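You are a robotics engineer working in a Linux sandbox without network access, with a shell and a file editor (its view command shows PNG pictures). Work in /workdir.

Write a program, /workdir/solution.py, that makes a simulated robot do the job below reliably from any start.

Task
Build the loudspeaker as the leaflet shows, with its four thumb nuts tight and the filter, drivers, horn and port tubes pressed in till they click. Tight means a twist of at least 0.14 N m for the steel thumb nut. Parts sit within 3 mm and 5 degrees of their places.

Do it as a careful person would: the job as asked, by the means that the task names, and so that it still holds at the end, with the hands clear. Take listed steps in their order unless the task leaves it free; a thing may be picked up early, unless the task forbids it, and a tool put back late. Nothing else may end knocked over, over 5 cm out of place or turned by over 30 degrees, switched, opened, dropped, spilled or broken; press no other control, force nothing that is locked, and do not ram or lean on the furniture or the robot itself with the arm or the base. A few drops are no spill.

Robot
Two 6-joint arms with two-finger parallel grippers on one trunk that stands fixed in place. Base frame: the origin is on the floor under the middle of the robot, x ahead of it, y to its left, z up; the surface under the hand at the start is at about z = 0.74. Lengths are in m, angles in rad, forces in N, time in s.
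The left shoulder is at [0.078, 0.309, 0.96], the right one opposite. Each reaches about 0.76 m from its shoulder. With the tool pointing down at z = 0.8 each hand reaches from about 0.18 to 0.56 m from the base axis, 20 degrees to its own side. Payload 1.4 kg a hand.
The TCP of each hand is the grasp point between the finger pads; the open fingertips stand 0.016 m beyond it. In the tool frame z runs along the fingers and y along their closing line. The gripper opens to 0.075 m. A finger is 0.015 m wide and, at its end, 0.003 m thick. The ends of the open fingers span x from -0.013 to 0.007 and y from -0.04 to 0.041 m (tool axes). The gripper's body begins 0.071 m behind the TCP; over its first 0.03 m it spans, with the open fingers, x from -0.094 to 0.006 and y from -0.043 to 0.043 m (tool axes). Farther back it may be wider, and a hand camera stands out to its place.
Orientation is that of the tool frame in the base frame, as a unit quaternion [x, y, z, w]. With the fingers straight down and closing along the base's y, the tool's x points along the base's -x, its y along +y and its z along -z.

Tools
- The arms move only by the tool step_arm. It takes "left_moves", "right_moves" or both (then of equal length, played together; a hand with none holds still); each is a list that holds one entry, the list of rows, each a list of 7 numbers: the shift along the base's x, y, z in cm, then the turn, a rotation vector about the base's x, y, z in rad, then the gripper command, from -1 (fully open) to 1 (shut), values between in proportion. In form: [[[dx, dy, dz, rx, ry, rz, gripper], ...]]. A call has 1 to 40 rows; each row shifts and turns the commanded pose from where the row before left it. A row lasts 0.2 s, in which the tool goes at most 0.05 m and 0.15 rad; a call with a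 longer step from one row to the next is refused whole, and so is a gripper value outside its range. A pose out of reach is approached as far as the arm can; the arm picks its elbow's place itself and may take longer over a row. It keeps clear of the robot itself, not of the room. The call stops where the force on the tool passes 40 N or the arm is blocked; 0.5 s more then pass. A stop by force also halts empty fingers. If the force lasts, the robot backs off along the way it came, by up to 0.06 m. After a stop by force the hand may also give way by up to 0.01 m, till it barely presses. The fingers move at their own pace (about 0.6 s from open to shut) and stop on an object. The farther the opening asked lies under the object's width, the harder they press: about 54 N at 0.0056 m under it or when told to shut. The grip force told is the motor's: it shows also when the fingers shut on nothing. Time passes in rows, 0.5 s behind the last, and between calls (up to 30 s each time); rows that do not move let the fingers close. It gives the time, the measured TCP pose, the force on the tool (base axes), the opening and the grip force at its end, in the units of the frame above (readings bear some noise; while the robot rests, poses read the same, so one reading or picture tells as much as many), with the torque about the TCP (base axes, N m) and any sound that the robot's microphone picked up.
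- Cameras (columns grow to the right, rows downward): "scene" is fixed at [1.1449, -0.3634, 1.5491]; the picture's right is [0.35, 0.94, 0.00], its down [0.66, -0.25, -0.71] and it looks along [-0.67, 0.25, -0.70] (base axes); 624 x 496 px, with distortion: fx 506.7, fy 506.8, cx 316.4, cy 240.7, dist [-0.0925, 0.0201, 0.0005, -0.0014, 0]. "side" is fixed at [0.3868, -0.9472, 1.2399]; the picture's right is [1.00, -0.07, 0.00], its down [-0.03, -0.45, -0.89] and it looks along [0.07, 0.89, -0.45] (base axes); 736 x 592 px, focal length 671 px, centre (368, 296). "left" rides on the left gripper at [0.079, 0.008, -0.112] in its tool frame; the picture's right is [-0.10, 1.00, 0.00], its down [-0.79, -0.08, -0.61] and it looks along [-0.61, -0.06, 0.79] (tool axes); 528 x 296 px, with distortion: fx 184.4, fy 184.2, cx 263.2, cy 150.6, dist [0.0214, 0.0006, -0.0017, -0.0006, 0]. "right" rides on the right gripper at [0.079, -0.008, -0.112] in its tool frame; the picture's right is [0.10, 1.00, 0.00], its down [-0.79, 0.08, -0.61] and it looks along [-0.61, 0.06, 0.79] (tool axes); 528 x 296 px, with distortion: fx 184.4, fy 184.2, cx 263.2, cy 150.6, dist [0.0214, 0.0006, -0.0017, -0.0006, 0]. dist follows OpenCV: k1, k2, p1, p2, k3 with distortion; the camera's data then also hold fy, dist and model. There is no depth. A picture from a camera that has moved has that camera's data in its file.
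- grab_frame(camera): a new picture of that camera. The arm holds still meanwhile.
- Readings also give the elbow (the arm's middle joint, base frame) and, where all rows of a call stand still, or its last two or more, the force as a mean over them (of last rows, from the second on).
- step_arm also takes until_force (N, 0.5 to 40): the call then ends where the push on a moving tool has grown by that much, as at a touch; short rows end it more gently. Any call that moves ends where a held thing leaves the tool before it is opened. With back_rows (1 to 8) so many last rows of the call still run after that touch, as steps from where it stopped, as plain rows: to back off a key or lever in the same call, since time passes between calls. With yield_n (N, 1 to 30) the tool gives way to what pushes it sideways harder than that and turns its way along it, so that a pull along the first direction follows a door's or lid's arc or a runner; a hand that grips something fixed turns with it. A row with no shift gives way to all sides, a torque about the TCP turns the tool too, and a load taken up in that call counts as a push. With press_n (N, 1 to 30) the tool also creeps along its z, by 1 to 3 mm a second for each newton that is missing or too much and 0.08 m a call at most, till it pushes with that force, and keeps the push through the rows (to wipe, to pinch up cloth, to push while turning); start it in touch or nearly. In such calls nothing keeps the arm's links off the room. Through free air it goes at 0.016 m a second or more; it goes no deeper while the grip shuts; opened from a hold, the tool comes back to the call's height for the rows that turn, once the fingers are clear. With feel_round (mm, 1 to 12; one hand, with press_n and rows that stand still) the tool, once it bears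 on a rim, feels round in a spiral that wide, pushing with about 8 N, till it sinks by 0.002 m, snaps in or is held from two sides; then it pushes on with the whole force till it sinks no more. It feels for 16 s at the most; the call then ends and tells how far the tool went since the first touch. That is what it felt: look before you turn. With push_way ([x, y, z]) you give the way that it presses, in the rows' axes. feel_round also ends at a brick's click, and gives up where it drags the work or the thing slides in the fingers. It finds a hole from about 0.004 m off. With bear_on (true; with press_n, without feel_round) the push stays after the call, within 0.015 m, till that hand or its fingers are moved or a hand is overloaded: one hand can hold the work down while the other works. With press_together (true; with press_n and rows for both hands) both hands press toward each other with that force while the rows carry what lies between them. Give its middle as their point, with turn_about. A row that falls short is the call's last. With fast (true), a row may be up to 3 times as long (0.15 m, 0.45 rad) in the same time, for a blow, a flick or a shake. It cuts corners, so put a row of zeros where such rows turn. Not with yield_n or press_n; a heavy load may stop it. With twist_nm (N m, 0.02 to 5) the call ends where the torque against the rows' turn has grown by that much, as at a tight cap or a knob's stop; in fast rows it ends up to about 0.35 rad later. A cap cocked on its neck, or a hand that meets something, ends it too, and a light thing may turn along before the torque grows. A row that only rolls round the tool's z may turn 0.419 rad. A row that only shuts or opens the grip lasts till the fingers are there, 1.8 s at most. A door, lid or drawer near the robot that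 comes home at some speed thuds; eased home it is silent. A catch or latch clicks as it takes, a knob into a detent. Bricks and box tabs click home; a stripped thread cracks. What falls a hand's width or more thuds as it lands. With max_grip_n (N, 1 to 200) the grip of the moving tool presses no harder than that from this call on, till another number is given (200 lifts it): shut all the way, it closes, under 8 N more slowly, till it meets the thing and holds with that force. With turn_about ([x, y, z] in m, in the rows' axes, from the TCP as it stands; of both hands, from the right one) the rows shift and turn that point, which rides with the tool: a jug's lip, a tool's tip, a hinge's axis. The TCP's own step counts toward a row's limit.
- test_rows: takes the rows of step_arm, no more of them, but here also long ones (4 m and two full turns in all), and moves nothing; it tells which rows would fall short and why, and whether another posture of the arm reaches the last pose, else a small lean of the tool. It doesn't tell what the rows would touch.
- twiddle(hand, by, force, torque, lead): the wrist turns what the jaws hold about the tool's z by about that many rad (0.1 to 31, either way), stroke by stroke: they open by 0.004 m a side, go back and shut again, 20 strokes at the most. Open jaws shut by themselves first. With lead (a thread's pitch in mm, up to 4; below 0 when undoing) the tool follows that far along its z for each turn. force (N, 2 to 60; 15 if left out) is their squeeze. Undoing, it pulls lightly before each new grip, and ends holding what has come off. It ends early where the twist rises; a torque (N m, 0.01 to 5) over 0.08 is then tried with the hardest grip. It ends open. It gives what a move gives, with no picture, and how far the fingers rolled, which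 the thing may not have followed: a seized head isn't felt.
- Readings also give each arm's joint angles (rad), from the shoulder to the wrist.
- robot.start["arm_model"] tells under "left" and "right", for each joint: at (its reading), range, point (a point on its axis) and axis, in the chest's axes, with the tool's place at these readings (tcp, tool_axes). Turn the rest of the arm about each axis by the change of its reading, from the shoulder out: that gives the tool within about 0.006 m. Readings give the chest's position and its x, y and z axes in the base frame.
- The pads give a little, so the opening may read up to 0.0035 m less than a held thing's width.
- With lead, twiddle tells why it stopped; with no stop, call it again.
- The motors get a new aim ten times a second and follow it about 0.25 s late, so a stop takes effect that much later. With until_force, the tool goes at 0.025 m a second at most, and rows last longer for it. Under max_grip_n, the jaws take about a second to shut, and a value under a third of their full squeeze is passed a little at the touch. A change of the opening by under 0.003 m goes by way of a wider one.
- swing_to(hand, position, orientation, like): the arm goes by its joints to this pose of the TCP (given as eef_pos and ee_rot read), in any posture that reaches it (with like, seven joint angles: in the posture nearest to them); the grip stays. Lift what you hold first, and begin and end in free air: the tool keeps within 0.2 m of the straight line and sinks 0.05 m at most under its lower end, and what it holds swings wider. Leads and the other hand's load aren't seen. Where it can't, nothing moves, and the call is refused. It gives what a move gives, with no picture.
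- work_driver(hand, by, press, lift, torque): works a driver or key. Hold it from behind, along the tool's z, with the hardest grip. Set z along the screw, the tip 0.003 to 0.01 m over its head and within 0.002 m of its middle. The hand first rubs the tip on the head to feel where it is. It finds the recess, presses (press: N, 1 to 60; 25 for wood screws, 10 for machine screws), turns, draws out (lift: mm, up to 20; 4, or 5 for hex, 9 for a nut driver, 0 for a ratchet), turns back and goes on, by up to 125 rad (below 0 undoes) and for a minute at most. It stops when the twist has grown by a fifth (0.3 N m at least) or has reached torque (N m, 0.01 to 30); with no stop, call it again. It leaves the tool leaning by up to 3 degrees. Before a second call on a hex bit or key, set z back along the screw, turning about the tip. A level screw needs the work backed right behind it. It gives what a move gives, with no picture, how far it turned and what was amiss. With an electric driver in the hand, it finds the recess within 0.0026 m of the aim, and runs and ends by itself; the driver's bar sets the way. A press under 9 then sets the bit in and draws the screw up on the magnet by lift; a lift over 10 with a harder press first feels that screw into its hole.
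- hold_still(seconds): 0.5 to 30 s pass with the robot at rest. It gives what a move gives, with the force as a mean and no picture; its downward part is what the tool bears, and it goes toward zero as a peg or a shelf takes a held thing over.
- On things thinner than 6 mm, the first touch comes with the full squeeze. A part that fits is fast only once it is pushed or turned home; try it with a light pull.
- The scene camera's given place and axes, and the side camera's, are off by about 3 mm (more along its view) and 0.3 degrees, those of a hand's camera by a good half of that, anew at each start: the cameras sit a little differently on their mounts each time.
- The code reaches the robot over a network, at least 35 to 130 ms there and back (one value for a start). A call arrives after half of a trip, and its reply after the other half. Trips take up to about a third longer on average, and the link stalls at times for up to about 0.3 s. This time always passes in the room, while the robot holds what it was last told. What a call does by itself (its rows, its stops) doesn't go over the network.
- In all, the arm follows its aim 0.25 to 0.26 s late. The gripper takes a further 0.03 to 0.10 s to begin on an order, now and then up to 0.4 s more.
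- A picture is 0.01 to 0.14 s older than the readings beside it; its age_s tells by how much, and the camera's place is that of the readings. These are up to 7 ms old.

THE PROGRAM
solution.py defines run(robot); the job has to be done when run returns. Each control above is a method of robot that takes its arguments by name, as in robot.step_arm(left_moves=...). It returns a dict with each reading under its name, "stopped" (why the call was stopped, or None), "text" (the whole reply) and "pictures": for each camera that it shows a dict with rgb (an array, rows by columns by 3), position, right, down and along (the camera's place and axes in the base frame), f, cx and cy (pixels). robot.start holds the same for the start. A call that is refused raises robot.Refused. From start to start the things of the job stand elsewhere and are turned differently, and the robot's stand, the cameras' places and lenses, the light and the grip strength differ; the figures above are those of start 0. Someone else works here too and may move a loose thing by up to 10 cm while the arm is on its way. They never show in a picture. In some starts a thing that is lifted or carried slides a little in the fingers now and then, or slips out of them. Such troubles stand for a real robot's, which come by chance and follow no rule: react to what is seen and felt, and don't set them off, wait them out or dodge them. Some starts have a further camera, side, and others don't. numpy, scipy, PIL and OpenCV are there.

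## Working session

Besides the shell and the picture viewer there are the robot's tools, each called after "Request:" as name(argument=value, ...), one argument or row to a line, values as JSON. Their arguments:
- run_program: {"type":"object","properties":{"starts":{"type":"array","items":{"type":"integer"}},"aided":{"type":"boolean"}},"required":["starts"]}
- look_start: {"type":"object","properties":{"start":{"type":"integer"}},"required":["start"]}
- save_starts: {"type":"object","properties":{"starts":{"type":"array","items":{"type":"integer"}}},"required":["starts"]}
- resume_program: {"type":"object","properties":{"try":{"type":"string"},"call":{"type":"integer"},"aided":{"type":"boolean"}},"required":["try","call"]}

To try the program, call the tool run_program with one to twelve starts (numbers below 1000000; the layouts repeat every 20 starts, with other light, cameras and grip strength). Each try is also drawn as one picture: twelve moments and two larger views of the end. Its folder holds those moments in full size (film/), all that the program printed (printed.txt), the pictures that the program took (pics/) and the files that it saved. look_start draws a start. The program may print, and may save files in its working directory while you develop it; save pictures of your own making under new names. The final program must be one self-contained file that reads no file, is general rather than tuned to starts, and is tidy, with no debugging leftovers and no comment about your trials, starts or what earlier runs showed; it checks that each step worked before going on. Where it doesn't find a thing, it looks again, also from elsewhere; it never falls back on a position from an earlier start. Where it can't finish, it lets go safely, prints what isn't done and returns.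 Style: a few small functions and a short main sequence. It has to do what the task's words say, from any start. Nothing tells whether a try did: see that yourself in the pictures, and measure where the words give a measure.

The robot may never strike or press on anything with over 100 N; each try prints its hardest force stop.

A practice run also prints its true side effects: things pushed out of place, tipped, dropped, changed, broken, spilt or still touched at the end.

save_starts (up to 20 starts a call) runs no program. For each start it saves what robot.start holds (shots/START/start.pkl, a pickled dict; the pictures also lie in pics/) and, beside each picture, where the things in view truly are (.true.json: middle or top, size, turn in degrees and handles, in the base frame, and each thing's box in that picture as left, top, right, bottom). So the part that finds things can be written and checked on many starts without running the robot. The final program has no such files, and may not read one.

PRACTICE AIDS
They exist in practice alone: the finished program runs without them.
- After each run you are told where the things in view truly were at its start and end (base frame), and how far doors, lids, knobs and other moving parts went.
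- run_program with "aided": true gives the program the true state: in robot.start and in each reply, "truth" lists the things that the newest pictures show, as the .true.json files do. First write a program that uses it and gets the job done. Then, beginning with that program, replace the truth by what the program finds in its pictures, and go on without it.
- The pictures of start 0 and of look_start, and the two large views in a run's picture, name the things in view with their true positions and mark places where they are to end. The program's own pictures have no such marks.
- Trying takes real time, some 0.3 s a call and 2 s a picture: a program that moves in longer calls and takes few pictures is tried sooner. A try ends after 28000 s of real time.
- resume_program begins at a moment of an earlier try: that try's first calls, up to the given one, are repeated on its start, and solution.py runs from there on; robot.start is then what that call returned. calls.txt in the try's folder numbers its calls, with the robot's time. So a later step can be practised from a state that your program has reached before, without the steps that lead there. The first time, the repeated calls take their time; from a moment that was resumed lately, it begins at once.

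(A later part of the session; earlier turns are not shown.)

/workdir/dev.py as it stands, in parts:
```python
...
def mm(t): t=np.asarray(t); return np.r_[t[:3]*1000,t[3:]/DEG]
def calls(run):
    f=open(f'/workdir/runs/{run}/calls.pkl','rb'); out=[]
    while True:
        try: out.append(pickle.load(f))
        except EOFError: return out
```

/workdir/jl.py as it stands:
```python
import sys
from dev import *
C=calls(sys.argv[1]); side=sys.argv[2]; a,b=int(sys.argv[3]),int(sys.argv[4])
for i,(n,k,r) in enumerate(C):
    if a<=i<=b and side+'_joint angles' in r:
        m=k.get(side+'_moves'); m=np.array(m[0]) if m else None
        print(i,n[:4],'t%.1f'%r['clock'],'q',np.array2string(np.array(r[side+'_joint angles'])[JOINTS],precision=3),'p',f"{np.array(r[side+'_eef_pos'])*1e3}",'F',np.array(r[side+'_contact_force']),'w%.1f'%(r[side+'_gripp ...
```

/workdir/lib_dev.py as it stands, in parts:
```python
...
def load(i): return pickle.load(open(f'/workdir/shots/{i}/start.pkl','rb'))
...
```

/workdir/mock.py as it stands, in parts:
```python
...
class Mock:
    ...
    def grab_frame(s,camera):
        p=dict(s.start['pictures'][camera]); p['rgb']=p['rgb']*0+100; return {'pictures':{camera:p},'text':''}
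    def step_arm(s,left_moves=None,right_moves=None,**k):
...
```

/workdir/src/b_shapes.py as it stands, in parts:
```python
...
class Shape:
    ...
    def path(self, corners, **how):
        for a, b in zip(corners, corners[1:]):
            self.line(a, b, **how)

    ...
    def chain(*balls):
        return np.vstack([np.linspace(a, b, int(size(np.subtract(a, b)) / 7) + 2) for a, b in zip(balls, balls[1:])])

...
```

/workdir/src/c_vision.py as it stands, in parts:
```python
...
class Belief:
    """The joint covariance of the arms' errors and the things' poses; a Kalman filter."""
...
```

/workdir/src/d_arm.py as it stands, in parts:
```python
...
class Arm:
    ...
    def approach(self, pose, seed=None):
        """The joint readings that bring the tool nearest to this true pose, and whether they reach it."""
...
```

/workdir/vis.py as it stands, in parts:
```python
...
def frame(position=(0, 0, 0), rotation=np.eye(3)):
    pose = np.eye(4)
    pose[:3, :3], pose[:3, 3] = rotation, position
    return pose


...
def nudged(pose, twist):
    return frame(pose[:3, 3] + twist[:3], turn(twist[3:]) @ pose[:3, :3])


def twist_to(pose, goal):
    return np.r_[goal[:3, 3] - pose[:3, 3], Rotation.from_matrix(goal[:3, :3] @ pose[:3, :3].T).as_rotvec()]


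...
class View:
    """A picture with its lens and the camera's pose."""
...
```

```bash
cd /workdir; cat > t.py <<'E'
import sys,glob
from dev import *
run=sys.argv[1]; C=calls(run)
f=open(f'runs/{run}/looks.pkl','rb'); L=[]
while True:
    try: L.append(pickle.load(f))
    except EOFError: break
for n in map(int,sys.argv[2:]):
    l=[l for l in L if l['n']==n][0]; r=C[n][2]; p=r['pictures'][l['side']]
    T=[t for t in r['truth']]
    print(n,'age',p['age_s'],[(t['name'][-8:],t['centre'],t['yaw']) for t in T if 'cab' in t['name'] or 'filter' in t['name'] or 'brace' in t['name']])
    print('   believed',[(a,np.round(b[:3,3]*1e3,1).tolist()) for a,b in l['things'] if a=='cabinet'],'held',l['held'],(l['tool']@l['hold'])[:3,3]*1e3)
    print('   prev truth',[(t['name'][-8:],t['centre'],t['yaw']) for t in C[n-1][2]['truth'] if 'cab' in t['name'] or 'filter' in t['name'] or 'brace' in t['name']])
    print('   cam',l['cam'][:3,3]*1e3,np.array(p['position'])*1e3,mm(twist_to(View(p).pose,l['cam'])))
E
python t.py 012_start11 18 22 24 43 63 65 96; python t.py 012_start19 130 134 136; python jl.py 012_start19 left 126 140; grep -n "^ *2[0-3]\b" runs/012_start11/calls.txt | head; sed -n 20,24p runs/012_start11/calls.txt
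```

```text
18 age 0.04 [(' cabinet', [0.554, -0.075, 0.787], -95.0), ('od brace', [0.623, -0.405, 0.78], -90.0), ('od brace', [0.67, -0.405, 0.78], -90.0), ('r module', [0.525, -0.469, 0.761], -90.0)]
   believed [('cabinet', [554.0, -75.3, 739.9])] held None [ 524.3 -468.2  774.8]
   prev truth [(' cabinet', [0.554, -0.075, 0.787], -95.0), ('od brace', [0.623, -0.405, 0.78], -90.0), ('od brace', [0.67, -0.405, 0.78], -90.0), ('r module', [0.525, -0.469, 0.761], -90.0)]
   cam [ 421.1 -477.7  868.9] [ 418.8 -485.2  864.9] [ 2.3  7.5  4.  -1.5  4.1 -0.3]
22 age 0.042 [(' cabinet', [0.554, -0.075, 0.787], -95.0), ('od brace', [0.623, -0.405, 0.78], -90.0), ('od brace', [0.67, -0.405, 0.78], -90.0), ('r module', [0.494, -0.101, 0.857], -95.0)]
   believed [('cabinet', [554.0, -75.3, 739.9])] held filter [ 473.2 -111.8  823.2]
   prev truth [(' cabinet', [0.554, -0.075, 0.787], -95.0), ('od brace', [0.623, -0.405, 0.78], -90.0), ('od brace', [0.67, -0.405, 0.78], -90.0), ('r module', [0.494, -0.101, 0.858], -95.0)]
   cam [ 370.7 -109.6  946. ] [ 370.4 -109.2  946. ] [ 0.3 -0.4  0.  -3.8  2.1  0.1]
24 age 0.037 [(' cabinet', [0.554, -0.075, 0.787], -95.0), ('od brace', [0.623, -0.405, 0.78], -90.0), ('od brace', [0.67, -0.405, 0.78], -90.0), ('r module', [0.543, -0.08, 0.77], -95.0)]
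   believed [('cabinet', [554.0, -75.3, 739.9])] held filter [555.6 -75.5 765.8]
   prev truth [(' cabinet', [0.554, -0.075, 0.787], -95.0), ('od brace', [0.623, -0.405, 0.78], -90.0), ('od brace', [0.67, -0.405, 0.78], -90.0), ('r module', [0.543, -0.08, 0.77], -95.0)]
   cam [450.3 -76.1 886.3] [450.  -78.  886.5] [ 0.3  1.9 -0.2 -3.8  2.   0.1]
43 age 0.019 [(' cabinet', [0.554, -0.075, 0.787], -95.0), ('od brace', [0.623, -0.405, 0.78], -90.0), ('od brace', [0.67, -0.405, 0.78], -90.0), ('r module', [0.552, -0.077, 0.77], -95.0)]
   believed [('cabinet', [552.6, -75.1, 740.1])] held None [531.9 -87.4 812.9]
   prev truth [(' cabinet', [0.554, -0.075, 0.787], -95.0), ('od brace', [0.623, -0.405, 0.78], -90.0), ('od brace', [0.67, -0.405, 0.78], -90.0), ('r module', [0.552, -0.077, 0.77], -95.0)]
   cam [435.8 -84.8 941. ] [437.  -80.4 940.2] [-1.2 -4.4  0.8 -3.2  3.5 -1. ]
63 age 0.017 [(' cabinet', [0.554, -0.075, 0.787], -95.0), ('od brace', [0.547, -0.049, 0.848], -6.0), ('od brace', [0.67, -0.405, 0.78], -90.0), ('r module', [0.552, -0.077, 0.77], -95.0)]
   believed [('cabinet', [553.0, -75.1, 740.2])] held brace [564.4 -36.5 840. ]
   prev truth [(' cabinet', [0.554, -0.075, 0.787], -95.0), ('od brace', [0.547, -0.049, 0.848], -6.0), ('od brace', [0.67, -0.405, 0.78], -90.0), ('r module', [0.552, -0.077, 0.77], -95.0)]
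   cam [435.1 -37.3 976.1] [437.2 -36.7 978.8] [-2.1 -0.6 -2.7 -3.4  1.9 -0.4]
65 age 0.024 [(' cabinet', [0.554, -0.075, 0.787], -95.0), ('od brace', [0.554, -0.047, 0.85], -5.0), ('od brace', [0.67, -0.405, 0.78], -90.0), ('r module', [0.552, -0.077, 0.77], -95.0)]
   believed [('cabinet', [553.4, -75.2, 740.1])] held brace [552.7 -46.8 817.1]
   prev truth [(' cabinet', [0.554, -0.075, 0.787], -95.0), ('od brace', [0.554, -0.047, 0.85], -5.0), ('od brace', [0.67, -0.405, 0.78], -90.0), ('r module', [0.552, -0.077, 0.77], -95.0)]
   cam [430.8 -42.2 959.3] [432.9 -39.2 961.7] [-2.1 -3.  -2.4 -3.8  2.3 -0.5]
96 age 0.019 [(' cabinet', [0.554, -0.075, 0.787], -95.0), ('od brace', [0.557, -0.043, 0.784], -5.0), ('od brace', [0.67, -0.405, 0.78], -90.0), ('r module', [0.552, -0.077, 0.77], -95.0)]
   believed [('cabinet', [553.8, -75.5, 740.1])] held None [ 681.3 -406.6  748.1]
   prev truth [(' cabinet', [0.554, -0.075, 0.787], -95.0), ('od brace', [0.557, -0.043, 0.784], -5.0), ('od brace', [0.67, -0.405, 0.78], -90.0), ('r module', [0.552, -0.077, 0.77], -95.0)]
   cam [ 635.  -278.8  877.4] [ 638.1 -284.4  886.6] [-3.1  5.6 -9.2  0.4  4.5 -0.9]
130 age 0.073 [(' cabinet', [0.559, -0.07, 0.787], -96.0), ('od brace', [0.562, -0.038, 0.784], -5.0), ('od brace', [0.556, -0.101, 0.784], -6.0), ('r module', [0.559, -0.07, 0.765], -96.0)]
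   believed [('cabinet', [559.1, -69.8, 739.8])] held None [382.9   6.5 798.3]
   prev truth [(' cabinet', [0.559, -0.07, 0.787], -96.0), ('od brace', [0.562, -0.038, 0.784], -5.0), ('od brace', [0.556, -0.101, 0.784], -6.0), ('r module', [0.559, -0.07, 0.765], -96.0)]
   cam [391.3 135.2 845.8] [390.7 123.9 849.5] [ 0.6 11.3 -3.7  3.8  5.6  2.4]
134 age 0.1 [(' cabinet', [0.559, -0.07, 0.787], -96.0), ('od brace', [0.562, -0.038, 0.784], -5.0), ('od brace', [0.556, -0.101, 0.784], -6.0), ('r module', [0.559, -0.07, 0.765], -96.0)]
   believed [('cabinet', [559.1, -69.8, 739.8])] held pad [589.7  28.3 861.2]
   prev truth [(' cabinet', [0.559, -0.07, 0.787], -96.0), ('od brace', [0.562, -0.038, 0.784], -5.0), ('od brace', [0.556, -0.101, 0.784], -6.0), ('r module', [0.559, -0.07, 0.765], -96.0)]
   cam [604.2 166.9 927.4] [605.3 158.6 941.1] [ -1.1   8.3 -13.7   2.6   7.4   2.4]
136 age 0.086 [(' cabinet', [0.559, -0.07, 0.787], -96.0), ('od brace', [0.562, -0.038, 0.784], -5.0), ('od brace', [0.556, -0.102, 0.784], -6.0), ('r module', [0.559, -0.07, 0.765], -96.0)]
   believed [('cabinet', [559.1, -69.8, 739.8])] held pad [555.1  41.  804.8]
   prev truth [(' cabinet', [0.559, -0.07, 0.787], -96.0), ('od brace', [0.562, -0.038, 0.784], -5.0), ('od brace', [0.556, -0.102, 0.784], -6.0), ('r module', [0.559, -0.07, 0.765], -96.0)]
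   cam [578.6 176.8 874.6] [580.  167.7 880.9] [-1.4  9.1 -6.3  2.7  6.7  2.4]
126 step t215.1 q [-0.49   0.11   1.873  1.059  1.567 -0.079] p [303.5 433.5 935.5] F [0.4 1.1 0.4] w74.9 
127 step t220.2 q [ 0.672  0.478  1.869  0.307  1.114 -0.871] p [380.7 -10.5 841.5] F [ 0.8 -0.8  2.4] w63.9 rows 22 sum [  77.4 -442.7  -98.1]
129 step t221.8 q [ 0.661  0.552  1.916  0.192  1.101 -0.859] p [381.2  -7.9 807.1] F [-0.1 -0.8  1.2] w63.9 rows 4 sum [  0.7   3.4 -34.9]
131 step t223.5 q [ 0.661  0.552  1.92   0.185  1.098 -0.855] p [380.9  -8.  806.8] F [ 1.3 -1.7  2. ] w49.0 rows 1 sum [0. 0. 0.]
132 step t225.3 q [ 0.66   0.501  1.894  0.274  1.098 -0.855] p [379.2  -6.3 828.6] F [-1.  -0.4 -0.9] w49.0 rows 6 sum [ 0.7 -1.2 31.5]
133 step t228.9 q [ 0.379  1.204  0.349  1.185  0.981 -1.283] p [587.9  27.9 897.4] F [-4.6  2.3  6.2] w49.0 rows 13 sum [187.7  42.7  24.8]
135 step t231.7 q [ 0.38   1.21   0.543  1.157  0.981 -1.26 ] p [558.1  38.6 835.2] F [ 0.6  5.2 18.2] w49.0 rows 9 sum [-12.3   0.5 -93.5]
137 step t233.4 q [ 0.386  1.215  0.541  1.148  0.998 -1.248] p [559.1  37.8 832.8] F [-3.9  8.5 26.5] w49.0 rows 4 sum [  9.2  -4.5 -28.8]
138 step t235.2 q [ 0.384  1.215  0.524  1.15   0.991 -1.239] p [562.   36.6 837.9] F [-12.5   4.2  -0.2] w49.0 rows 4 sum [  8.1  -3.7 -27.1]
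20:20 37.5 s step_arm
21:21 42.4 s step_arm
22:22 42.4 s grab_frame
23:23 45.3 s step_arm
20 37.5 s step_arm
21 42.4 s step_arm
22 42.4 s grab_frame
23 45.3 s step_arm
24 45.4 s grab_frame
```

```bash
cd /workdir; cat > solution.py <<'E'
import sys,os; sys.path.insert(0,'/workdir')
import numpy as np
np.set_printoptions(precision=3,suppress=True,linewidth=200)
def run(robot):
    h='right' if 'start11' in os.getcwd() else 'left'
    def show(tag,r):
        T=[t['centre'] for t in r.get('truth') or [] if ('filter' in t['name'] if h=='right' else 'pad' in t['name'] and t['centre'][1]>-.2)]
        print(tag,r['clock'],np.array(r[h+'_joint angles'])[[1,3,4]],np.array(r[h+'_eef_pos']),r[h+'_contact_force'],T)
    show('s',robot.start)
    for i in range(5): show('h',robot.hold_still(seconds=.5))
    for i in range(3): show('z',robot.step_arm(**{h+'_moves':[[[0,0,0,0,0,0,1]]]}))
    show('h',robot.hold_still(seconds=3))
E
```

```text
(no output)
```

Request:
resume_program(
  try="012_start11",
  call=21,
  aided=true,
)

```text
start 11: the program ran to its end; ended at 53 s after 9 calls; force stops 0; side effects: ff filter is still touched; picture: runs/013_start11/film.png
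truly, at the start (base frame, m): plywood speaker cabinet middle [0.554, -0.075, 0.787], turned -95.0 degrees; plywood brace middle [0.623, -0.405, 0.78], turned -90.0 degrees; felt pad middle [0.563, -0.368, 0.758], turned -90.0 degrees; plywood brace middle [0.67, -0.405, 0.78], turned -90.0 degrees; felt pad middle [0.487, -0.368, 0.758], turned -90.0 degrees; speaker baffle middle [0.38, -0.078, 0.768], turned -89.0 degrees; filter module middle [0.525, -0.469, 0.761], turned -90.0 degrees; steel thumb nut middle [0.419, -0.333, 0.754], turned -90.0 degrees; steel thumb nut middle [0.419, -0.381, 0.754], turned -90.0 degrees; steel thumb nut middle [0.419, -0.429, 0.754], turned -90.0 degrees; steel thumb nut middle [0.419, -0.477, 0.754], turned -90.0 degrees; cone driver middle [0.45, 0.205, 0.77], turned -90.0 degrees; cone driver middle [0.45, 0.295, 0.77], turned -90.0 degrees; cone driver middle [0.545, 0.205, 0.77], turned -90.0 degrees; cone driver middle [0.545, 0.295, 0.77], turned -90.0 degrees; treble horn middle [0.645, 0.25, 0.77], turned -90.0 degrees
truly, at the end (base frame, m): plywood speaker cabinet middle [0.554, -0.075, 0.787], turned -95.0 degrees; plywood brace middle [0.623, -0.405, 0.78], turned -90.0 degrees; felt pad middle [0.563, -0.368, 0.758], turned -90.0 degrees; plywood brace middle [0.67, -0.405, 0.78], turned -90.0 degrees; felt pad middle [0.487, -0.368, 0.758], turned -90.0 degrees; speaker baffle middle [0.38, -0.078, 0.768], turned -89.0 degrees; filter module middle [0.473, -0.111, 0.835], turned -95.0 degrees; steel thumb nut middle [0.419, -0.333, 0.754], turned -90.0 degrees; steel thumb nut middle [0.419, -0.381, 0.754], turned -90.0 degrees; steel thumb nut middle [0.419, -0.429, 0.754], turned -90.0 degrees; steel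 thumb nut middle [0.419, -0.477, 0.754], turned -90.0 degrees; cone driver middle [0.45, 0.205, 0.77], turned -90.0 degrees; cone driver middle [0.45, 0.295, 0.77], turned -90.0 degrees; cone driver middle [0.545, 0.205, 0.77], turned -90.0 degrees; cone driver middle [0.545, 0.295, 0.77], turned -90.0 degrees; treble horn middle [0.645, 0.25, 0.77], turned -90.0 degrees
s 42.4 [0.728 1.319 0.874] [ 0.473 -0.106  0.854] [6.9, 4.1, -0.4] [[0.494, -0.101, 0.858]]
h 43.4 [0.728 1.326 0.866] [ 0.473 -0.106  0.853] [7.0, 4.0, -0.7] [[0.473, -0.11, 0.835]]
h 44.5 [0.726 1.326 0.864] [ 0.473 -0.106  0.853] [7.1, 3.4, -0.1] [[0.473, -0.11, 0.835]]
h 45.5 [0.726 1.326 0.864] [ 0.473 -0.106  0.853] [6.3, 3.9, -1.2] [[0.473, -0.111, 0.835]]
h 46.6 [0.726 1.326 0.864] [ 0.473 -0.106  0.853] [6.1, 3.5, -1.2] [[0.473, -0.111, 0.835]]
h 47.6 [0.726 1.326 0.864] [ 0.473 -0.106  0.853] [6.5, 4.1, -0.9] [[0.473, -0.111, 0.835]]
z 48.4 [0.726 1.326 0.864] [ 0.473 -0.106  0.853] [7.3, 2.5, 0.0] [[0.473, -0.111, 0.835]]
z 49.1 [0.726 1.328 0.864] [ 0.473 -0.106  0.853] [7.1, 3.4, -1.0] [[0.473, -0.111, 0.835]]
z 49.9 [0.726 1.328 0.864] [ 0.473 -0.106  0.853] [7.5, 3.6, -2.1] [[0.473, -0.111, 0.835]]
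h 53.4 [0.726 1.328 0.864] [ 0.473 -0.106  0.853] [6.2, 2.8, -1.2] [[0.473, -0.111, 0.835]]
```

```bash
cd /workdir; cat > solution.py <<'E'
import sys,os; sys.path.insert(0,'/workdir')
import numpy as np
np.set_printoptions(precision=3,suppress=True,linewidth=200)
def run(robot):
    h='right'
    def show(tag,r):
        print(tag,r['clock'],np.array(r[h+'_joint angles'])[[1,3,4]],np.array(r[h+'_eef_pos']),r[h+'_contact_force'])
    show('s',robot.start)
    print([np.round(np.array(robot.grab_frame(camera=h)['pictures'][h]['position'])[2]*1e3,1).item() for i in range(14)])
    for i in range(5): show('h',robot.hold_still(seconds=.5))
    show('h',robot.hold_still(seconds=5))
    print([np.round(np.array(robot.grab_frame(camera=h)['pictures'][h]['position'])[2]*1e3,1).item() for i in range(8)])
E
```

```text
(no output)
```

Request:
resume_program(
  try="012_start11",
  call=97,
)

```text
start 11: the program ran to its end; ended at 175 s after 28 calls; force stops 0; side effects: none; picture: runs/014_start11/film.png
truly, at the start (base frame, m): plywood speaker cabinet middle [0.554, -0.075, 0.787], turned -95.0 degrees; plywood brace middle [0.623, -0.405, 0.78], turned -90.0 degrees; felt pad middle [0.563, -0.368, 0.758], turned -90.0 degrees; plywood brace middle [0.67, -0.405, 0.78], turned -90.0 degrees; felt pad middle [0.487, -0.368, 0.758], turned -90.0 degrees; speaker baffle middle [0.38, -0.078, 0.768], turned -89.0 degrees; filter module middle [0.525, -0.469, 0.761], turned -90.0 degrees; steel thumb nut middle [0.419, -0.333, 0.754], turned -90.0 degrees; steel thumb nut middle [0.419, -0.381, 0.754], turned -90.0 degrees; steel thumb nut middle [0.419, -0.429, 0.754], turned -90.0 degrees; steel thumb nut middle [0.419, -0.477, 0.754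], turned -90.0 degrees; cone driver middle [0.45, 0.205, 0.77], turned -90.0 degrees; cone driver middle [0.45, 0.295, 0.77], turned -90.0 degrees; cone driver middle [0.545, 0.205, 0.77], turned -90.0 degrees; cone driver middle [0.545, 0.295, 0.77], turned -90.0 degrees; treble horn middle [0.645, 0.25, 0.77], turned -90.0 degrees
truly, at the end (base frame, m): plywood speaker cabinet middle [0.554, -0.075, 0.787], turned -95.0 degrees; plywood brace middle [0.557, -0.043, 0.784], turned -5.0 degrees; felt pad middle [0.563, -0.368, 0.758], turned -90.0 degrees; plywood brace middle [0.67, -0.405, 0.78], turned -90.0 degrees; felt pad middle [0.487, -0.368, 0.758], turned -90.0 degrees; speaker baffle middle [0.38, -0.078, 0.768], turned -89.0 degrees; filter module middle [0.552, -0.077, 0.77], turned -95.0 degrees; steel thumb nut middle [0.419, -0.333, 0.754], turned -90.0 degrees; steel thumb nut middle [0.419, -0.381, 0.754], turned -90.0 degrees; steel thumb nut middle [0.419, -0.429, 0.754], turned -90.0 degrees; steel thumb nut middle [0.419, -0.477, 0.754], turned -90.0 degrees; cone driver middle [0.45, 0.205, 0.77], turned -90.0 degrees; cone driver middle [0.45, 0.295, 0.77], turned -90.0 degrees; cone driver middle [0.545, 0.205, 0.77], turned -90.0 degrees; cone driver middle [0.545, 0.295, 0.77], turned -90.0 degrees; treble horn middle [0.645, 0.25, 0.77], turned -90.0 degrees
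s 163.3 [1.292 0.436 0.976] [ 0.675 -0.403  0.831] [-10.9, 0.9, 0.1]
[887.7, 887.8, 887.9, 887.9, 888.0, 888.0, 888.0, 888.0, 888.0, 888.0, 888.0, 888.0, 888.0, 888.0]
h 165.0 [1.292 0.435 0.976] [ 0.676 -0.403  0.832] [-5.2, -0.5, -0.3]
h 166.1 [1.292 0.435 0.976] [ 0.676 -0.403  0.832] [-4.4, -0.2, 0.7]
h 167.1 [1.292 0.435 0.976] [ 0.676 -0.402  0.832] [-5.0, 0.4, -0.4]
h 168.2 [1.292 0.433 0.976] [ 0.676 -0.402  0.832] [-5.1, 0.1, -0.4]
h 169.2 [1.292 0.433 0.976] [ 0.676 -0.402  0.832] [-4.5, 0.7, -0.1]
h 174.7 [1.292 0.433 0.976] [ 0.676 -0.402  0.832] [-3.3, -0.8, 0.8]
[888.1, 888.1, 888.1, 888.1, 888.1, 888.1, 888.1, 888.1]
```

```bash
cd /workdir; cat > t.py <<'E'
import sys,glob
from dev import *
rows=[]
for d in sorted(glob.glob("runs/01[12]_start*/calls.pkl")):
    run=d.split('/')[1]; C=calls(run); r0=type('R',(),{})(); r0.start=C[0][2]; A={h:Arm(r0,h,Belief()) for h in('left','right')}
    rd=lambda r,h:frame(r[h+'_eef_pos'],Rotation.from_quat(r[h+'_ee_rot']).as_matrix())
    cmd={h:rd(C[0][2],h) for h in A}
    for a in A.values(): a.errors[:]=0
    for i,(n,k,r) in enumerate(C):
        if n!='step_arm': continue
        for h,a in A.items():
            m=k.get(h+'_moves')
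            if not m: continue
            q=np.array(r[h+'_joint angles'])[JOINTS]; els=[]
            for row in m[0]:
                cmd[h]=nudged(cmd[h],np.r_[np.array(row[:3])/100,row[3:6]]); qc,ok=a.approach(cmd[h],q); els.append(qc[2] if ok else 0)
            if r['stopped']: cmd[h]=rd(r,h); continue
            rows.append((run,i,h,qc[2],min(els),*(q-qc),r[h+'_contact_force'][2],len(els),np.abs(np.diff(els)).max() if len(els)>1 else 0))
pickle.dump(rows,open('/tmp/el.pkl','wb'))
for run in sorted({r[0] for r in rows}):
    R=np.array([r[3:] for r in rows if r[0]==run and abs(r[11])<2.5])
    print(run,' '.join('%.1f-%.1f: n%d sd%.0f max%.0f |'%(a,b,len(x),x.std()*1e3,np.abs(x).max()*1e3) for a,b in((0,.45),(.45,.55),(.55,.7),(.7,1),(1,3)) for x in [R[(R[:,0]>=a)&(R[:,0]<b),4]] if len(x)))
print()
for r in rows:
    if abs(r[7])>.035 and abs(r[11])<3: print(r[0],r[1],r[2][0],'el %.2f min %.2f'%r[3:5],np.array(r[5:11])*1e3,'Fz',r[11],'rows',r[12],'maxstep %.2f'%r[13])
E
python t.py | cut -c1-200 | head -70
```

```text
011_start4 0.0-0.5: n6 sd60 max113 | 0.5-0.6: n15 sd46 max145 | 0.6-0.7: n20 sd91 max294 | 0.7-1.0: n18 sd156 max339 | 1.0-3.0: n60 sd139 max321 |
011_start5 0.0-0.5: n3 sd163 max307 | 0.5-0.6: n29 sd84 max173 | 0.6-0.7: n89 sd38 max124 | 0.7-1.0: n6 sd3 max19 | 1.0-3.0: n95 sd15 max42 |
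011_start6 0.5-0.6: n2 sd19 max44 | 0.6-0.7: n4 sd4 max15 | 0.7-1.0: n10 sd13 max29 | 1.0-3.0: n11 sd4 max12 |
011_start7 0.0-0.5: n4 sd80 max196 | 0.5-0.6: n9 sd18 max36 | 0.6-0.7: n13 sd15 max51 | 0.7-1.0: n29 sd10 max30 | 1.0-3.0: n48 sd6 max17 |
012_start10 0.0-0.5: n8 sd48 max157 | 0.5-0.6: n21 sd23 max81 | 0.6-0.7: n15 sd13 max37 | 0.7-1.0: n16 sd8 max29 | 1.0-3.0: n42 sd6 max18 |
012_start11 0.0-0.5: n2 sd25 max50 | 0.5-0.6: n13 sd27 max75 | 0.6-0.7: n11 sd14 max33 | 0.7-1.0: n14 sd10 max21 | 1.0-3.0: n20 sd4 max8 |
012_start12 0.0-0.5: n7 sd27 max92 | 0.5-0.6: n12 sd24 max64 | 0.6-0.7: n68 sd22 max61 | 0.7-1.0: n39 sd12 max29 | 1.0-3.0: n46 sd6 max11 |
012_start18 0.5-0.6: n9 sd21 max33 | 0.6-0.7: n14 sd17 max32 | 0.7-1.0: n11 sd9 max15 | 1.0-3.0: n14 sd5 max11 |
012_start19 0.0-0.5: n6 sd49 max125 | 0.5-0.6: n3 sd24 max32 | 0.6-0.7: n17 sd16 max39 | 0.7-1.0: n23 sd9 max17 | 1.0-3.0: n38 sd6 max21 |
012_start3 0.0-0.5: n8 sd45 max175 | 0.5-0.6: n18 sd25 max50 | 0.6-0.7: n10 sd14 max48 | 0.7-1.0: n28 sd9 max28 | 1.0-3.0: n120 sd8 max30 |
012_start8 0.0-0.5: n7 sd82 max125 | 0.5-0.6: n5 sd19 max32 | 0.6-0.7: n78 sd22 max48 | 0.7-1.0: n30 sd15 max44 | 1.0-3.0: n44 sd6 max18 |

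011_start4 41 r el 0.50 min 0.50 [ -2.9 -10.9  41.9 -20.6   4.9   0.7] Fz -2.1 rows 1 maxstep 0.00
011_start4 42 r el 0.50 min 0.50 [  1.1  15.1 -38.   45.4   2.9  -0.3] Fz -0.3 rows 1 maxstep 0.00
011_start4 43 r el 0.44 min 0.00 [  -1.    54.3 -113.3   62.9   -3.2    0.4] Fz -0.4 rows 10 maxstep 0.44
011_start4 44 r el 0.44 min 0.44 [  -1.    54.3 -113.3   62.9   -3.2   -1.6] Fz -0.4 rows 1 maxstep 0.00
011_start4 82 r el 0.47 min 0.47 [ -0.9  32.7 -55.3  40.3   1.   -2.1] Fz 0.0 rows 1 maxstep 0.00
011_start4 83 r el 0.61 min 0.00 [-146.9   79.6 -293.7  203.7   30.7  282.5] Fz -1.4 rows 27 maxstep 0.42
011_start4 87 r el 0.54 min 0.54 [-150.2 -103.2   60.5   14.6   29.4  275.2] Fz 0.7 rows 1 maxstep 0.00
011_start4 88 r el 0.56 min 0.56 [-150.5 -105.2   89.7   -4.9   32.6  277.1] Fz 1.1 rows 1 maxstep 0.00
011_start4 89 r el 0.52 min 0.52 [-152.1 -140.5  144.5  -39.7   31.2  269.9] Fz 1.9 rows 1 maxstep 0.00
011_start4 90 r el 0.57 min 0.49 [-145.6 -139.8  130.4  -22.7   31.3  272.3] Fz 0.4 rows 4 maxstep 0.04
011_start4 92 r el 0.55 min 0.45 [-144.1 -134.7  107.6  -27.9   32.9  271.7] Fz -1.9 rows 8 maxstep 0.06
011_start4 93 r el 0.56 min 0.42 [-142.4 -129.2   95.   -20.8   37.   272. ] Fz -1.8 rows 8 maxstep 0.08
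011_start4 94 r el 0.57 min 0.38 [-140.8 -127.    89.4  -16.4   36.4  266.3] Fz -2.5 rows 8 maxstep 0.11
011_start4 95 r el 0.58 min 0.32 [-143.2 -127.    92.7  -18.9   31.4  269.2] Fz -1.8 rows 8 maxstep 0.16
011_start4 96 r el 0.60 min 0.00 [-142.4 -138.9  111.7  -36.7   32.9  274.9] Fz -0.4 rows 8 maxstep 0.48
011_start4 97 r el 0.60 min 0.00 [-147.5 -129.5  102.2  -45.1   36.6  274.7] Fz -1.6 rows 8 maxstep 0.46
011_start4 99 r el 0.63 min 0.63 [-145.   -93.8   76.3  -15.    31.9  274.1] Fz -2.2 rows 1 maxstep 0.00
011_start4 100 r el 0.59 min 0.52 [-152.5 -127.9  106.5  -25.1   34.9  272.7] Fz -0.5 rows 4 maxstep 0.03
011_start4 101 r el 0.61 min 0.55 [-145.5 -127.1  124.2  -45.3   39.   272.7] Fz 1.4 rows 4 maxstep 0.03
011_start4 104 r el 0.64 min 0.57 [-144.2 -132.7  100.2  -30.7   40.   271. ] Fz -0.3 rows 8 maxstep 0.04
011_start4 105 r el 0.65 min 0.55 [-140.5 -117.6   89.5  -29.1   40.1  274.2] Fz -2.8 rows 8 maxstep 0.05
011_start4 106 r el 0.68 min 0.64 [-146.5 -124.5  108.9  -21.9   30.3  268.6] Fz -1.7 rows 4 maxstep 0.02
011_start4 107 r el 0.71 min 0.67 [-146.5 -121.2  104.5  -20.7   30.5  270.6] Fz -2.7 rows 4 maxstep 0.02
011_start4 108 r el 0.74 min 0.70 [-143.6 -117.9  100.8  -18.1   30.6  272.5] Fz -1.7 rows 4 maxstep 0.02
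011_start4 109 r el 0.76 min 0.73 [-141.6 -121.9  106.2  -21.6   32.7  273.5] Fz -0.8 rows 4 maxstep 0.02
011_start4 110 r el 0.78 min 0.76 [-143.7 -128.6  120.9  -34.5   32.8  272.4] Fz -1.3 rows 4 maxstep 0.02
011_start4 111 r el 0.79 min 0.78 [-145.6 -129.   114.5  -23.8   32.   273.7] Fz 1.2 rows 4 maxstep 0.02
011_start4 112 r el 0.80 min 0.80 [-145.6 -114.8  105.5  -13.5   28.1  274.5] Fz -1.3 rows 1 maxstep 0.00
011_start4 113 r el 0.70 min 0.70 [-145.2 -112.9  118.9  -28.6   29.1  273.5] Fz -1.7 rows 4 maxstep 0.04
011_start4 115 r el 1.65 min 0.61 [-143.9   34.8 -224.3  217.8   51.8  272.7] Fz 1.8 rows 25 maxstep 0.09
011_start4 117 r el 1.67 min 1.65 [-146.7   13.2 -199.   220.1   53.   274.4] Fz -0.5 rows 5 maxstep 0.01
011_start4 119 r el 1.67 min 1.67 [-146.    14.7 -199.8  220.5   59.3  272.7] Fz 0.6 rows 1 maxstep 0.00
011_start4 120 r el 1.67 min 1.67 [-146.    14.7 -196.8  215.5   56.3  272.7] Fz 2.0 rows 1 maxstep 0.00
011_start4 121 r el 1.66 min 1.66 [-147.7   36.6 -195.8  198.1   54.3  271.2] Fz -0.7 rows 6 maxstep 0.00
011_start4 122 r el 1.12 min 1.12 [-169.4 -171.4  162.2  -45.6    7.8  260.8] Fz 0.8 rows 40 maxstep 0.03
011_start4 123 r el 1.22 min 1.09 [-165.5 -198.9  211.1  -67.3    2.8  262.2] Fz 0.2 rows 7 maxstep 0.04
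011_start4 125 r el 1.21 min 1.21 [-164.3 -199.9  221.3  -69.     1.3  257.7] Fz -0.1 rows 1 maxstep 0.00
011_start4 126 r el 1.21 min 1.21 [-163.  -195.5  214.9  -70.8   -6.2  260.5] Fz 0.4 rows 1 maxstep 0.00
011_start4 127 r el 1.22 min 1.22 [-163.8 -178.9  202.1  -69.2  -10.6  262.7] Fz 0.1 rows 1 maxstep 0.00
011_start4 128 r el 1.25 min 1.23 [-161.  -198.2  215.4  -75.6   -0.6  261.9] Fz 1.5 rows 6 maxstep 0.01
011_start4 129 r el 1.25 min 1.25 [-159.  -198.2  213.4  -75.6    1.4  261.9] Fz 0.8 rows 1 maxstep 0.00
011_start4 130 r el 1.22 min 1.22 [-160.7 -180.6  209.1  -72.5   -0.4  262.3] Fz -1.0 rows 4 maxstep 0.01
011_start4 132 r el 2.06 min 1.13 [-205.6  131.9 -292.5  125.5   78.   200.6] Fz 1.5 rows 20 maxstep 0.10
011_start4 149 l el 0.41 min 0.00 [  2.5 -21.7  37.5 -19.1   2.6   0.1] Fz 0.0 rows 8 maxstep 0.42
011_start4 152 r el 1.12 min 1.02 [-131.7   78.  -309.6  252.3   47.   293.6] Fz -0.3 rows 18 maxstep 0.19
011_start4 154 r el 1.13 min 1.12 [-137.6   54.  -272.8  238.3   46.2  294.1] Fz 0.4 rows 4 maxstep 0.00
011_start4 156 r el 1.12 min 1.12 [-136.    64.7 -275.6  235.9   49.2  289.9] Fz -1.1 rows 1 maxstep 0.00
011_start4 157 r el 1.13 min 1.13 [-135.2   78.6 -273.1  234.    50.3  293.3] Fz -0.1 rows 1 maxstep 0.00
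011_start4 158 r el 1.13 min 1.13 [-127.1   80.2 -275.1  230.5   48.1  293.1] Fz -0.8 rows 1 maxstep 0.00
011_start4 159 r el 1.13 min 1.13 [-129.1   80.2 -275.1  229.5   46.1  291.1] Fz -0.5 rows 1 maxstep 0.00
011_start4 160 r el 1.11 min 1.11 [-130.4  105.  -321.4  251.    45.6  291.9] Fz -1.1 rows 6 maxstep 0.00
011_start4 161 r el 0.78 min 0.78 [-158.9   77.4 -282.4  193.5  -30.5  272.6] Fz -0.6 rows 32 maxstep 0.06
011_start4 163 r el 0.73 min 0.73 [-152.    62.5 -271.7  175.7  -42.6  275.9] Fz 1.4 rows 7 maxstep 0.02
011_start4 165 r el 0.78 min 0.78 [-151.3   56.1 -227.   147.2  -41.4  277.5] Fz 0.3 rows 1 maxstep 0.00
011_start4 166 r el 0.78 min 0.78 [-150.8   51.4 -222.1  143.7  -35.8  274.8] Fz 0.1 rows 1 maxstep 0.00
011_start4 167 r el 0.77 min 0.77 [-148.8   27.8 -199.6  128.8  -29.8  283.2] Fz -1.0 rows 1 maxstep 0.00
011_start4 168 r el 0.78 min 0.77 [-145.7   22.1 -196.5  131.2  -31.7  281.8] Fz 1.3 rows 3 maxstep 0.00
011_start4 169 r el 0.78 min 0.78 [-145.7   28.1 -203.5  137.2  -31.7  281.8] Fz 0.2 rows 1 maxstep 0.00
```

```bash
cd /workdir; cat > solution.py <<'E'
import sys,os; sys.path.insert(0,'/workdir')
import numpy as np
np.set_printoptions(precision=3,suppress=True,linewidth=200)
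def run(robot):
    h='right'
    for i in range(16):
        r=robot.grab_frame(camera=h); p=r['pictures'][h]
        print(p['age_s'],np.array(p['position'])*1e3,[t['centre'] for t in r['truth'] if 'filter' in t['name']])
E
python - <<'E'
import sys; sys.path.insert(0,'/workdir')
from dev import *
C=calls('012_start11'); 
print(np.array(C[21][1]['right_moves'][0])[-8:,:6]*[10,10,10,57,57,57]); print(C[21][2]['text'][:900])
C=calls('011_start4'); print(C[83][2]['text'][:700]); print(C[83][2]['stopped'])
E
```

```text
[[ -7.2  39.9  -0.1   0.2   0.2  -0.6]
 [-10.4  39.4  -0.1   0.1   0.2  -0.6]
 [-13.4  38.7  -0.1   0.1   0.2  -0.6]
 [  2.3   1.   -6.    0.1  -0.2   0. ]
 [  7.4   3.3 -14.8   0.1  -0.2   0. ]
 [-30.1 -14.9  -3.8   0.1  -0.2   0. ]
 [-30.1 -14.9  -3.8   0.1  -0.2   0. ]
 [  0.    0.    0.    0.    0.    0. ]]
clock: 42.4
left_eef_pos: [0.3052, 0.4219, 0.9365]
left_ee_rot: [-0.239, 0.971, 0.01, -0.013]
left_contact_force: [1.6, -0.7, 0.4]
left_moment: [0.03, -0.03, -0.03]
left_gripper_width: 0.0749
left_grip_force: 0.0
left_joint angles: [-0.45, 0.208, 0.0, 1.773, 1.182, 1.597, 0.033]
left_elbow: [0.1283, 0.3324, 1.2207]
right_eef_pos: [0.4726, -0.106, 0.8547]
right_ee_rot: [0.048, 0.992, 0.019, 0.114]
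right_contact_force: [7.0, 4.7, -0.1]
right_moment: [0.01, 0.13, -0.05]
right_gripper_width: 0.0352
right_grip_force: 54.2
right_joint angles: [0.417, 0.728, 0.0, 1.319, 0.874, 1.639, 0.506]
right_elbow: [0.2387, -0.2226, 1.1546]
right joints allow a turn about the tool's z of: [1.571, -2.618]
chest position: [0.0002, -0.0001, 0.9601]
chest axes: [[1.0, 0.0, 0.0], [0.0, 1.0, 0.0], [0.0, 0.0, 1.0]]
clock: 141.9
left_eef_pos: [0.3023, 0.4246, 0.9351]
left_ee_rot: [-0.247, 0.969, 0.011, 0.014]
left_contact_force: [-0.8, 0.1, 0.2]
left_moment: [0.04, -0.01, -0.01]
left_gripper_width: 0.0752
left_grip_force: 0.2
left_joint angles: [-0.469, 0.152, 0.0, 1.834, 1.121, 1.587, 0.028]
left_elbow: [0.1139, 0.328, 1.22]
right_eef_pos: [0.5881, -0.1716, 0.944]
right_ee_rot: [0.151, 0.968, 0.03, 0.199]
right_contact_force: [-3.9, -1.4, -1.4]
right_moment: [0.04, -0.11, -0.04]
right_gripper_width: 0.0049
right_grip_force: 54.0
right_joint angles: [0.227, 1.087, 0.0, 0.321, 1.339, 1.662, 0.517]
right_elbow: [0.3066, -0.2421, 1.0818]
right hand out of reach, approached as far as the arm can: row 20 (ro
None
```

Request:
resume_program(
  try="012_start11",
  call=21,
  aided=true,
)

```text
start 11: the program ran to its end; ended at 43 s after 16 calls; force stops 0; side effects: ff filter is still touched; picture: runs/015_start11/film.png
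truly, at the start (base frame, m): plywood speaker cabinet middle [0.554, -0.075, 0.787], turned -95.0 degrees; plywood brace middle [0.623, -0.405, 0.78], turned -90.0 degrees; felt pad middle [0.563, -0.368, 0.758], turned -90.0 degrees; plywood brace middle [0.67, -0.405, 0.78], turned -90.0 degrees; felt pad middle [0.487, -0.368, 0.758], turned -90.0 degrees; speaker baffle middle [0.38, -0.078, 0.768], turned -89.0 degrees; filter module middle [0.525, -0.469, 0.761], turned -90.0 degrees; steel thumb nut middle [0.419, -0.333, 0.754], turned -90.0 degrees; steel thumb nut middle [0.419, -0.381, 0.754], turned -90.0 degrees; steel thumb nut middle [0.419, -0.429, 0.754], turned -90.0 degrees; steel thumb nut middle [0.419, -0.477, 0.754], turned -90.0 degrees; cone driver middle [0.45, 0.205, 0.77], turned -90.0 degrees; cone driver middle [0.45, 0.295, 0.77], turned -90.0 degrees; cone driver middle [0.545, 0.205, 0.77], turned -90.0 degrees; cone driver middle [0.545, 0.295, 0.77], turned -90.0 degrees; treble horn middle [0.645, 0.25, 0.77], turned -90.0 degrees
truly, at the end (base frame, m): plywood speaker cabinet middle [0.554, -0.075, 0.787], turned -95.0 degrees; plywood brace middle [0.623, -0.405, 0.78], turned -90.0 degrees; felt pad middle [0.563, -0.368, 0.758], turned -90.0 degrees; plywood brace middle [0.67, -0.405, 0.78], turned -90.0 degrees; felt pad middle [0.487, -0.368, 0.758], turned -90.0 degrees; speaker baffle middle [0.38, -0.078, 0.768], turned -89.0 degrees; filter module middle [0.476, -0.109, 0.837], turned -95.0 degrees; steel thumb nut middle [0.419, -0.333, 0.754], turned -90.0 degrees; steel thumb nut middle [0.419, -0.381, 0.754], turned -90.0 degrees; steel thumb nut middle [0.419, -0.429, 0.754], turned -90.0 degrees; steel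 thumb nut middle [0.419, -0.477, 0.754], turned -90.0 degrees; cone driver middle [0.45, 0.205, 0.77], turned -90.0 degrees; cone driver middle [0.45, 0.295, 0.77], turned -90.0 degrees; cone driver middle [0.545, 0.205, 0.77], turned -90.0 degrees; cone driver middle [0.545, 0.295, 0.77], turned -90.0 degrees; treble horn middle [0.645, 0.25, 0.77], turned -90.0 degrees
0.042 [ 370.2 -109.   945.9] [[0.494, -0.101, 0.857]]
0.035 [ 371.  -108.7  945.9] [[0.494, -0.101, 0.856]]
0.019 [ 371.3 -108.5  945.8] [[0.493, -0.101, 0.855]]
0.045 [ 371.5 -108.5  945.5] [[0.492, -0.102, 0.853]]
0.029 [ 371.6 -108.5  945.4] [[0.49, -0.102, 0.852]]
0.045 [ 371.6 -108.5  945.3] [[0.489, -0.103, 0.85]]
0.029 [ 371.5 -108.5  945.2] [[0.488, -0.104, 0.849]]
0.045 [ 371.6 -108.5  945.2] [[0.486, -0.104, 0.848]]
0.029 [ 371.6 -108.5  945.3] [[0.485, -0.105, 0.846]]
0.022 [ 371.7 -108.5  945.3] [[0.484, -0.106, 0.845]]
0.029 [ 371.8 -108.4  945.2] [[0.483, -0.106, 0.844]]
0.045 [ 371.8 -108.4  945.2] [[0.481, -0.107, 0.842]]
0.029 [ 371.8 -108.4  945.1] [[0.48, -0.107, 0.841]]
0.036 [ 371.8 -108.4  945.1] [[0.479, -0.108, 0.84]]
0.019 [ 371.8 -108.4  945.2] [[0.477, -0.108, 0.839]]
0.036 [ 371.9 -108.6  945. ] [[0.476, -0.109, 0.838]]
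```

```bash
cd /workdir; grep -h -v "look\|held\|snap" runs/01[12]_start*/log.txt | grep " #[0-9]* t=.* step_arm" | cut -c1-420 | head -20; grep -c "out of reach" runs/01[12]_start*/log.txt; python - <<'E'
import sys,glob; sys.path.insert(0,'/workdir')
from dev import *
import collections
for d in sorted(glob.glob("runs/01[12]_start*/calls.pkl")):
    C=calls(d.split('/')[1]); 
    for i,(n,k,r) in enumerate(C):
        if 'reach' in r.get('text','') : print(d[5:16],i,[l for l in r['text'].split('\n') if 'reach' in l][0][:330], [a for a in r if 'reach' in a])
E
```

```text
  #48 t=72.5 step_arm {} stopped=stopped in row 7 (right hand): the force on the tool passed its limit at 40 N (the readings are from after the stop); the commanded pose is now the measured one | stops so far: 1, the hardest at 40 N | stopped in row 7 (right hand): the force on the tool passed its limit at 40 N (the readings are from after the stop); the commanded pose is now the measured one
  #66 t=113.4 step_arm {} stopped=stopped in row 16 (right hand): the arm was blocked (hand on something outside); the commanded pose is now the measured one | stops so far: 1 | stopped in row 16 (right hand): the arm was blocked (hand on something outside); the commanded pose is now the measured one
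  #138 t=235.2 step_arm {} stopped=stopped in row 4 (left hand): the arm was blocked (hand on something outside); the commanded pose is now the measured one | stops so far: 1 | stopped in row 4 (left hand): the arm was blocked (hand on something outside); the commanded pose is now the measured one
runs/011_start0/log.txt:0
runs/011_start1/log.txt:0
runs/011_start4/log.txt:0
runs/011_start5/log.txt:0
runs/011_start6/log.txt:0
runs/011_start7/log.txt:0
runs/012_start10/log.txt:0
runs/012_start11/log.txt:0
runs/012_start12/log.txt:0
runs/012_start18/log.txt:0
runs/012_start19/log.txt:0
runs/012_start3/log.txt:0
runs/012_start8/log.txt:0
011_start4/ 83 right hand out of reach, approached as far as the arm can: row 20 (row 20: the arm can't take that pose from this posture; short by 0.009 m and 0.052 rad) ['right hand out of reach, approached as far as the arm can']
```

```bash
cd /workdir; cat > t.py <<'E'
import sys,glob
from dev import *
run=sys.argv[1]; want=list(map(int,sys.argv[2:]))
C=calls(run); r0=type('R',(),{})(); r0.start=C[0][2]; A={h:Arm(r0,h,Belief()) for h in('left','right')}
rd=lambda r,h:frame(r[h+'_eef_pos'],Rotation.from_quat(r[h+'_ee_rot']).as_matrix())
cmd={h:rd(C[0][2],h) for h in A}
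for a in A.values(): a.errors[:]=0
for i,(n,k,r) in enumerate(C):
    if n!='step_arm': continue
    for h,a in A.items():
        m=k.get(h+'_moves')
        if not m: continue
        q=np.array(r[h+'_joint angles'])[JOINTS]; els=[]
        for row in m[0]:
            cmd[h]=nudged(cmd[h],np.r_[np.array(row[:3])/100,row[3:6]]); qc,ok=a.approach(cmd[h],q); els.append(qc[2] if ok else 0)
        if r['stopped']: cmd[h]=rd(r,h)
        if i in want: print(i,'dt %.1f rows %d'%(r['clock']-t,len(els)),' '.join('%.2f'%e for e in els[-12:]),'-> %.3f'%q[2],'read-cmd',mm(twist_to(cmd[h],rd(r,h))),'fk',mm(twist_to(a.chain(q)[0],rd(r,h)))[:3])
    t=r['clock']
E
python t.py 012_start11 21 23 25 26 27 28 29 30 31 32 33 40 41 42 44 62 64 93 95 97 98 99; python t.py 012_start19 133 135;  python t.py 012_start18 59 61 63 64 65 66
```

```text
21 dt 4.9 rows 21 0.81 0.79 0.75 0.72 0.68 0.63 0.57 0.58 0.54 1.03 1.32 1.32 -> 1.319 read-cmd [-6.5  1.  -9.6 -0.6  1.9  0.2] fk [-0.6  0.3  0.5]
23 dt 2.9 rows 10 1.27 1.21 1.15 1.08 1.01 0.93 0.84 0.72 0.57 0.57 -> 0.583 read-cmd [-1.6  1.5  1.8  0.1  0.   0.6] fk [-0.  0. -0.]
25 dt 1.3 rows 2 0.55 0.55 -> 0.572 read-cmd [-0.9 -1.5 -1.6  0.   0.2 -0. ] fk [-0.6 -0.4 -1. ]
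26 dt 1.0 rows 2 0.54 0.54 -> 0.553 read-cmd [-0.2 -1.5 -2.2 -0.1  0.1 -0.4] fk [-0.3 -0.3  0.2]
27 dt 1.3 rows 4 0.55 0.57 0.57 0.56 -> 0.592 read-cmd [-1.5  0.3  3.7  0.1 -0.2  0.1] fk [-0.1  0.1 -0.1]
28 dt 1.4 rows 4 0.56 0.58 0.57 0.56 -> 0.592 read-cmd [-1.   0.5  3.6  0.1 -0.3  0. ] fk [-0.1  0.2 -0.2]
29 dt 2.3 rows 8 0.51 0.54 0.58 0.60 0.61 0.59 0.55 0.52 -> 0.539 read-cmd [ 1.4  0.2  4.9  0.2 -0.7 -0.2] fk [-0.4  0.   0.2]
30 dt 2.2 rows 8 0.48 0.53 0.58 0.62 0.63 0.60 0.54 0.49 -> 0.501 read-cmd [ 8.7  3.9 15.6  1.1 -2.7  0.1] fk [-0.2  0.  -0.3]
31 dt 2.1 rows 8 0.39 0.46 0.55 0.60 0.61 0.57 0.49 0.41 -> 0.408 read-cmd [ 6.7  2.1  7.6  0.8 -1.7 -0.1] fk [-0.5  0.5 -0.3]
32 dt 2.2 rows 8 0.29 0.43 0.54 0.61 0.62 0.57 0.47 0.34 -> 0.386 read-cmd [ 2.1  0.4  0.9  0.5 -0.7 -0.2] fk [-0.2  0.1  0.3]
33 dt 1.4 rows 4 0.53 0.55 0.55 0.54 -> 0.546 read-cmd [-3.2  0.3 -5.6 -0.3  0.8 -0.1] fk [-0.2 -0.2 -0.1]
40 dt 1.6 rows 5 0.68 0.67 0.62 0.61 0.57 -> 0.590 read-cmd [-3.6 -2.  -5.6 -0.5  0.7 -0.1] fk [-0.7  0.3  0.2]
41 dt 1.0 rows 1 0.57 -> 0.559 read-cmd [ 0.2 -0.1 -1.5 -0.1  0.  -0.1] fk [-0.2  0.2 -0.3]
42 dt 2.2 rows 8 0.53 0.47 0.39 0.41 0.29 0.43 0.40 0.40 -> 0.422 read-cmd [ -6.9  -2.6 -13.1  -0.8   2.2   0. ] fk [-0.3  0.2 -0. ]
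44 dt 5.4 rows 22 0.83 0.82 0.81 0.80 0.78 0.75 0.71 0.65 0.57 0.34 0.49 0.49 -> 0.545 read-cmd [ -7.3   1.5 -15.8   0.5   2.2   0.3] fk [-0.3  0.2 -0.4]
62 dt 3.6 rows 15 1.95 1.90 1.86 1.72 1.55 1.36 1.12 0.79 0.67 0.75 0.48 0.48 -> 0.496 read-cmd [ 6.4  5.4 15.6  1.5 -2.8  0.2] fk [-0.   0.3  0.8]
64 dt 1.4 rows 3 0.55 0.60 0.60 -> 0.579 read-cmd [ 1.9  2.  -0.4  0.3 -0.3  0.1] fk [-0.5  0.4 -0.3]
93 dt 5.4 rows 23 0.67 0.68 0.68 0.69 0.67 0.68 0.66 0.66 0.64 0.62 0.56 0.56 -> 0.574 read-cmd [ 0.4  2.6  0.6  0.1 -0.3  0.1] fk [-0.2 -0.1 -0.2]
95 dt 1.5 rows 4 0.54 0.52 0.49 0.49 -> 0.496 read-cmd [-0.6  2.  -0.1  0.3 -0.1 -0.2] fk [-0.4 -0.3  0.3]
97 dt 1.4 rows 2 0.48 0.48 -> 0.436 read-cmd [ 2.4  0.4  2.6  0.4 -0.6 -0.3] fk [ 0.  -0.4  0.5]
98 dt 1.0 rows 2 0.51 0.51 -> 0.482 read-cmd [ -2.7   1.4 -10.4   0.    1.3   0. ] fk [-0.3 -0.   0.4]
99 dt 2.1 rows 1 0.52 -> 0.440 read-cmd [ 5.   0.2  4.9 -0.2 -0.9 -0.1] fk [-0.6 -0.6 -0.2]
133 dt 3.6 rows 13 1.84 1.81 1.77 1.76 1.59 1.38 1.13 0.78 0.58 0.67 0.42 0.42 -> 0.349 read-cmd [18.3 -7.2 36.4 -3.1 -6.   0. ] fk [-0.3 -0.1  0.2]
135 dt 2.8 rows 9 0.48 0.51 0.53 0.55 0.56 0.56 0.56 0.56 0.56 -> 0.543 read-cmd [ 0.8  2.9 67.7 -4.3 -0.1  1. ] fk [-0.4 -0.4 -0.1]
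59 dt 5.0 rows 21 0.62 0.65 0.66 0.69 0.70 0.73 0.75 0.78 0.79 0.73 0.51 0.51 -> 0.480 read-cmd [ 1.1 -1.7  3.6  0.1 -0.2  0. ] fk [ 0.5 -0.2 -0. ]
61 dt 1.5 rows 4 0.53 0.53 0.53 0.53 -> 0.501 read-cmd [ 1.1 -1.6  3.7  0.  -0.2 -0.1] fk [0.4 0.3 0.3]
63 dt 1.2 rows 2 0.53 0.53 -> 0.539 read-cmd [-0.2 -0.3 -2.5  0.   0.2  0.4] fk [-0.2  0.3 -0.6]
64 dt 0.9 rows 2 0.50 0.50 -> 0.494 read-cmd [ 1.  -1.1  5.   0.3 -0.4  0.3] fk [ 0.5 -0.5  0.8]
65 dt 2.1 rows 1 0.50 -> 0.482 read-cmd [-8.4 -2.6 -1.8 -0.5  2.4  0.5] fk [ 0.1 -0.5 -0.3]
66 dt 3.7 rows 16 0.50 0.81 0.37 0.46 0.49 0.47 0.36 0.51 0.55 0.51 0.35 0.35 -> 0.422 read-cmd [0. 0. 0. 0. 0. 0.] fk [ 0.2 -0.4  0.6]
```

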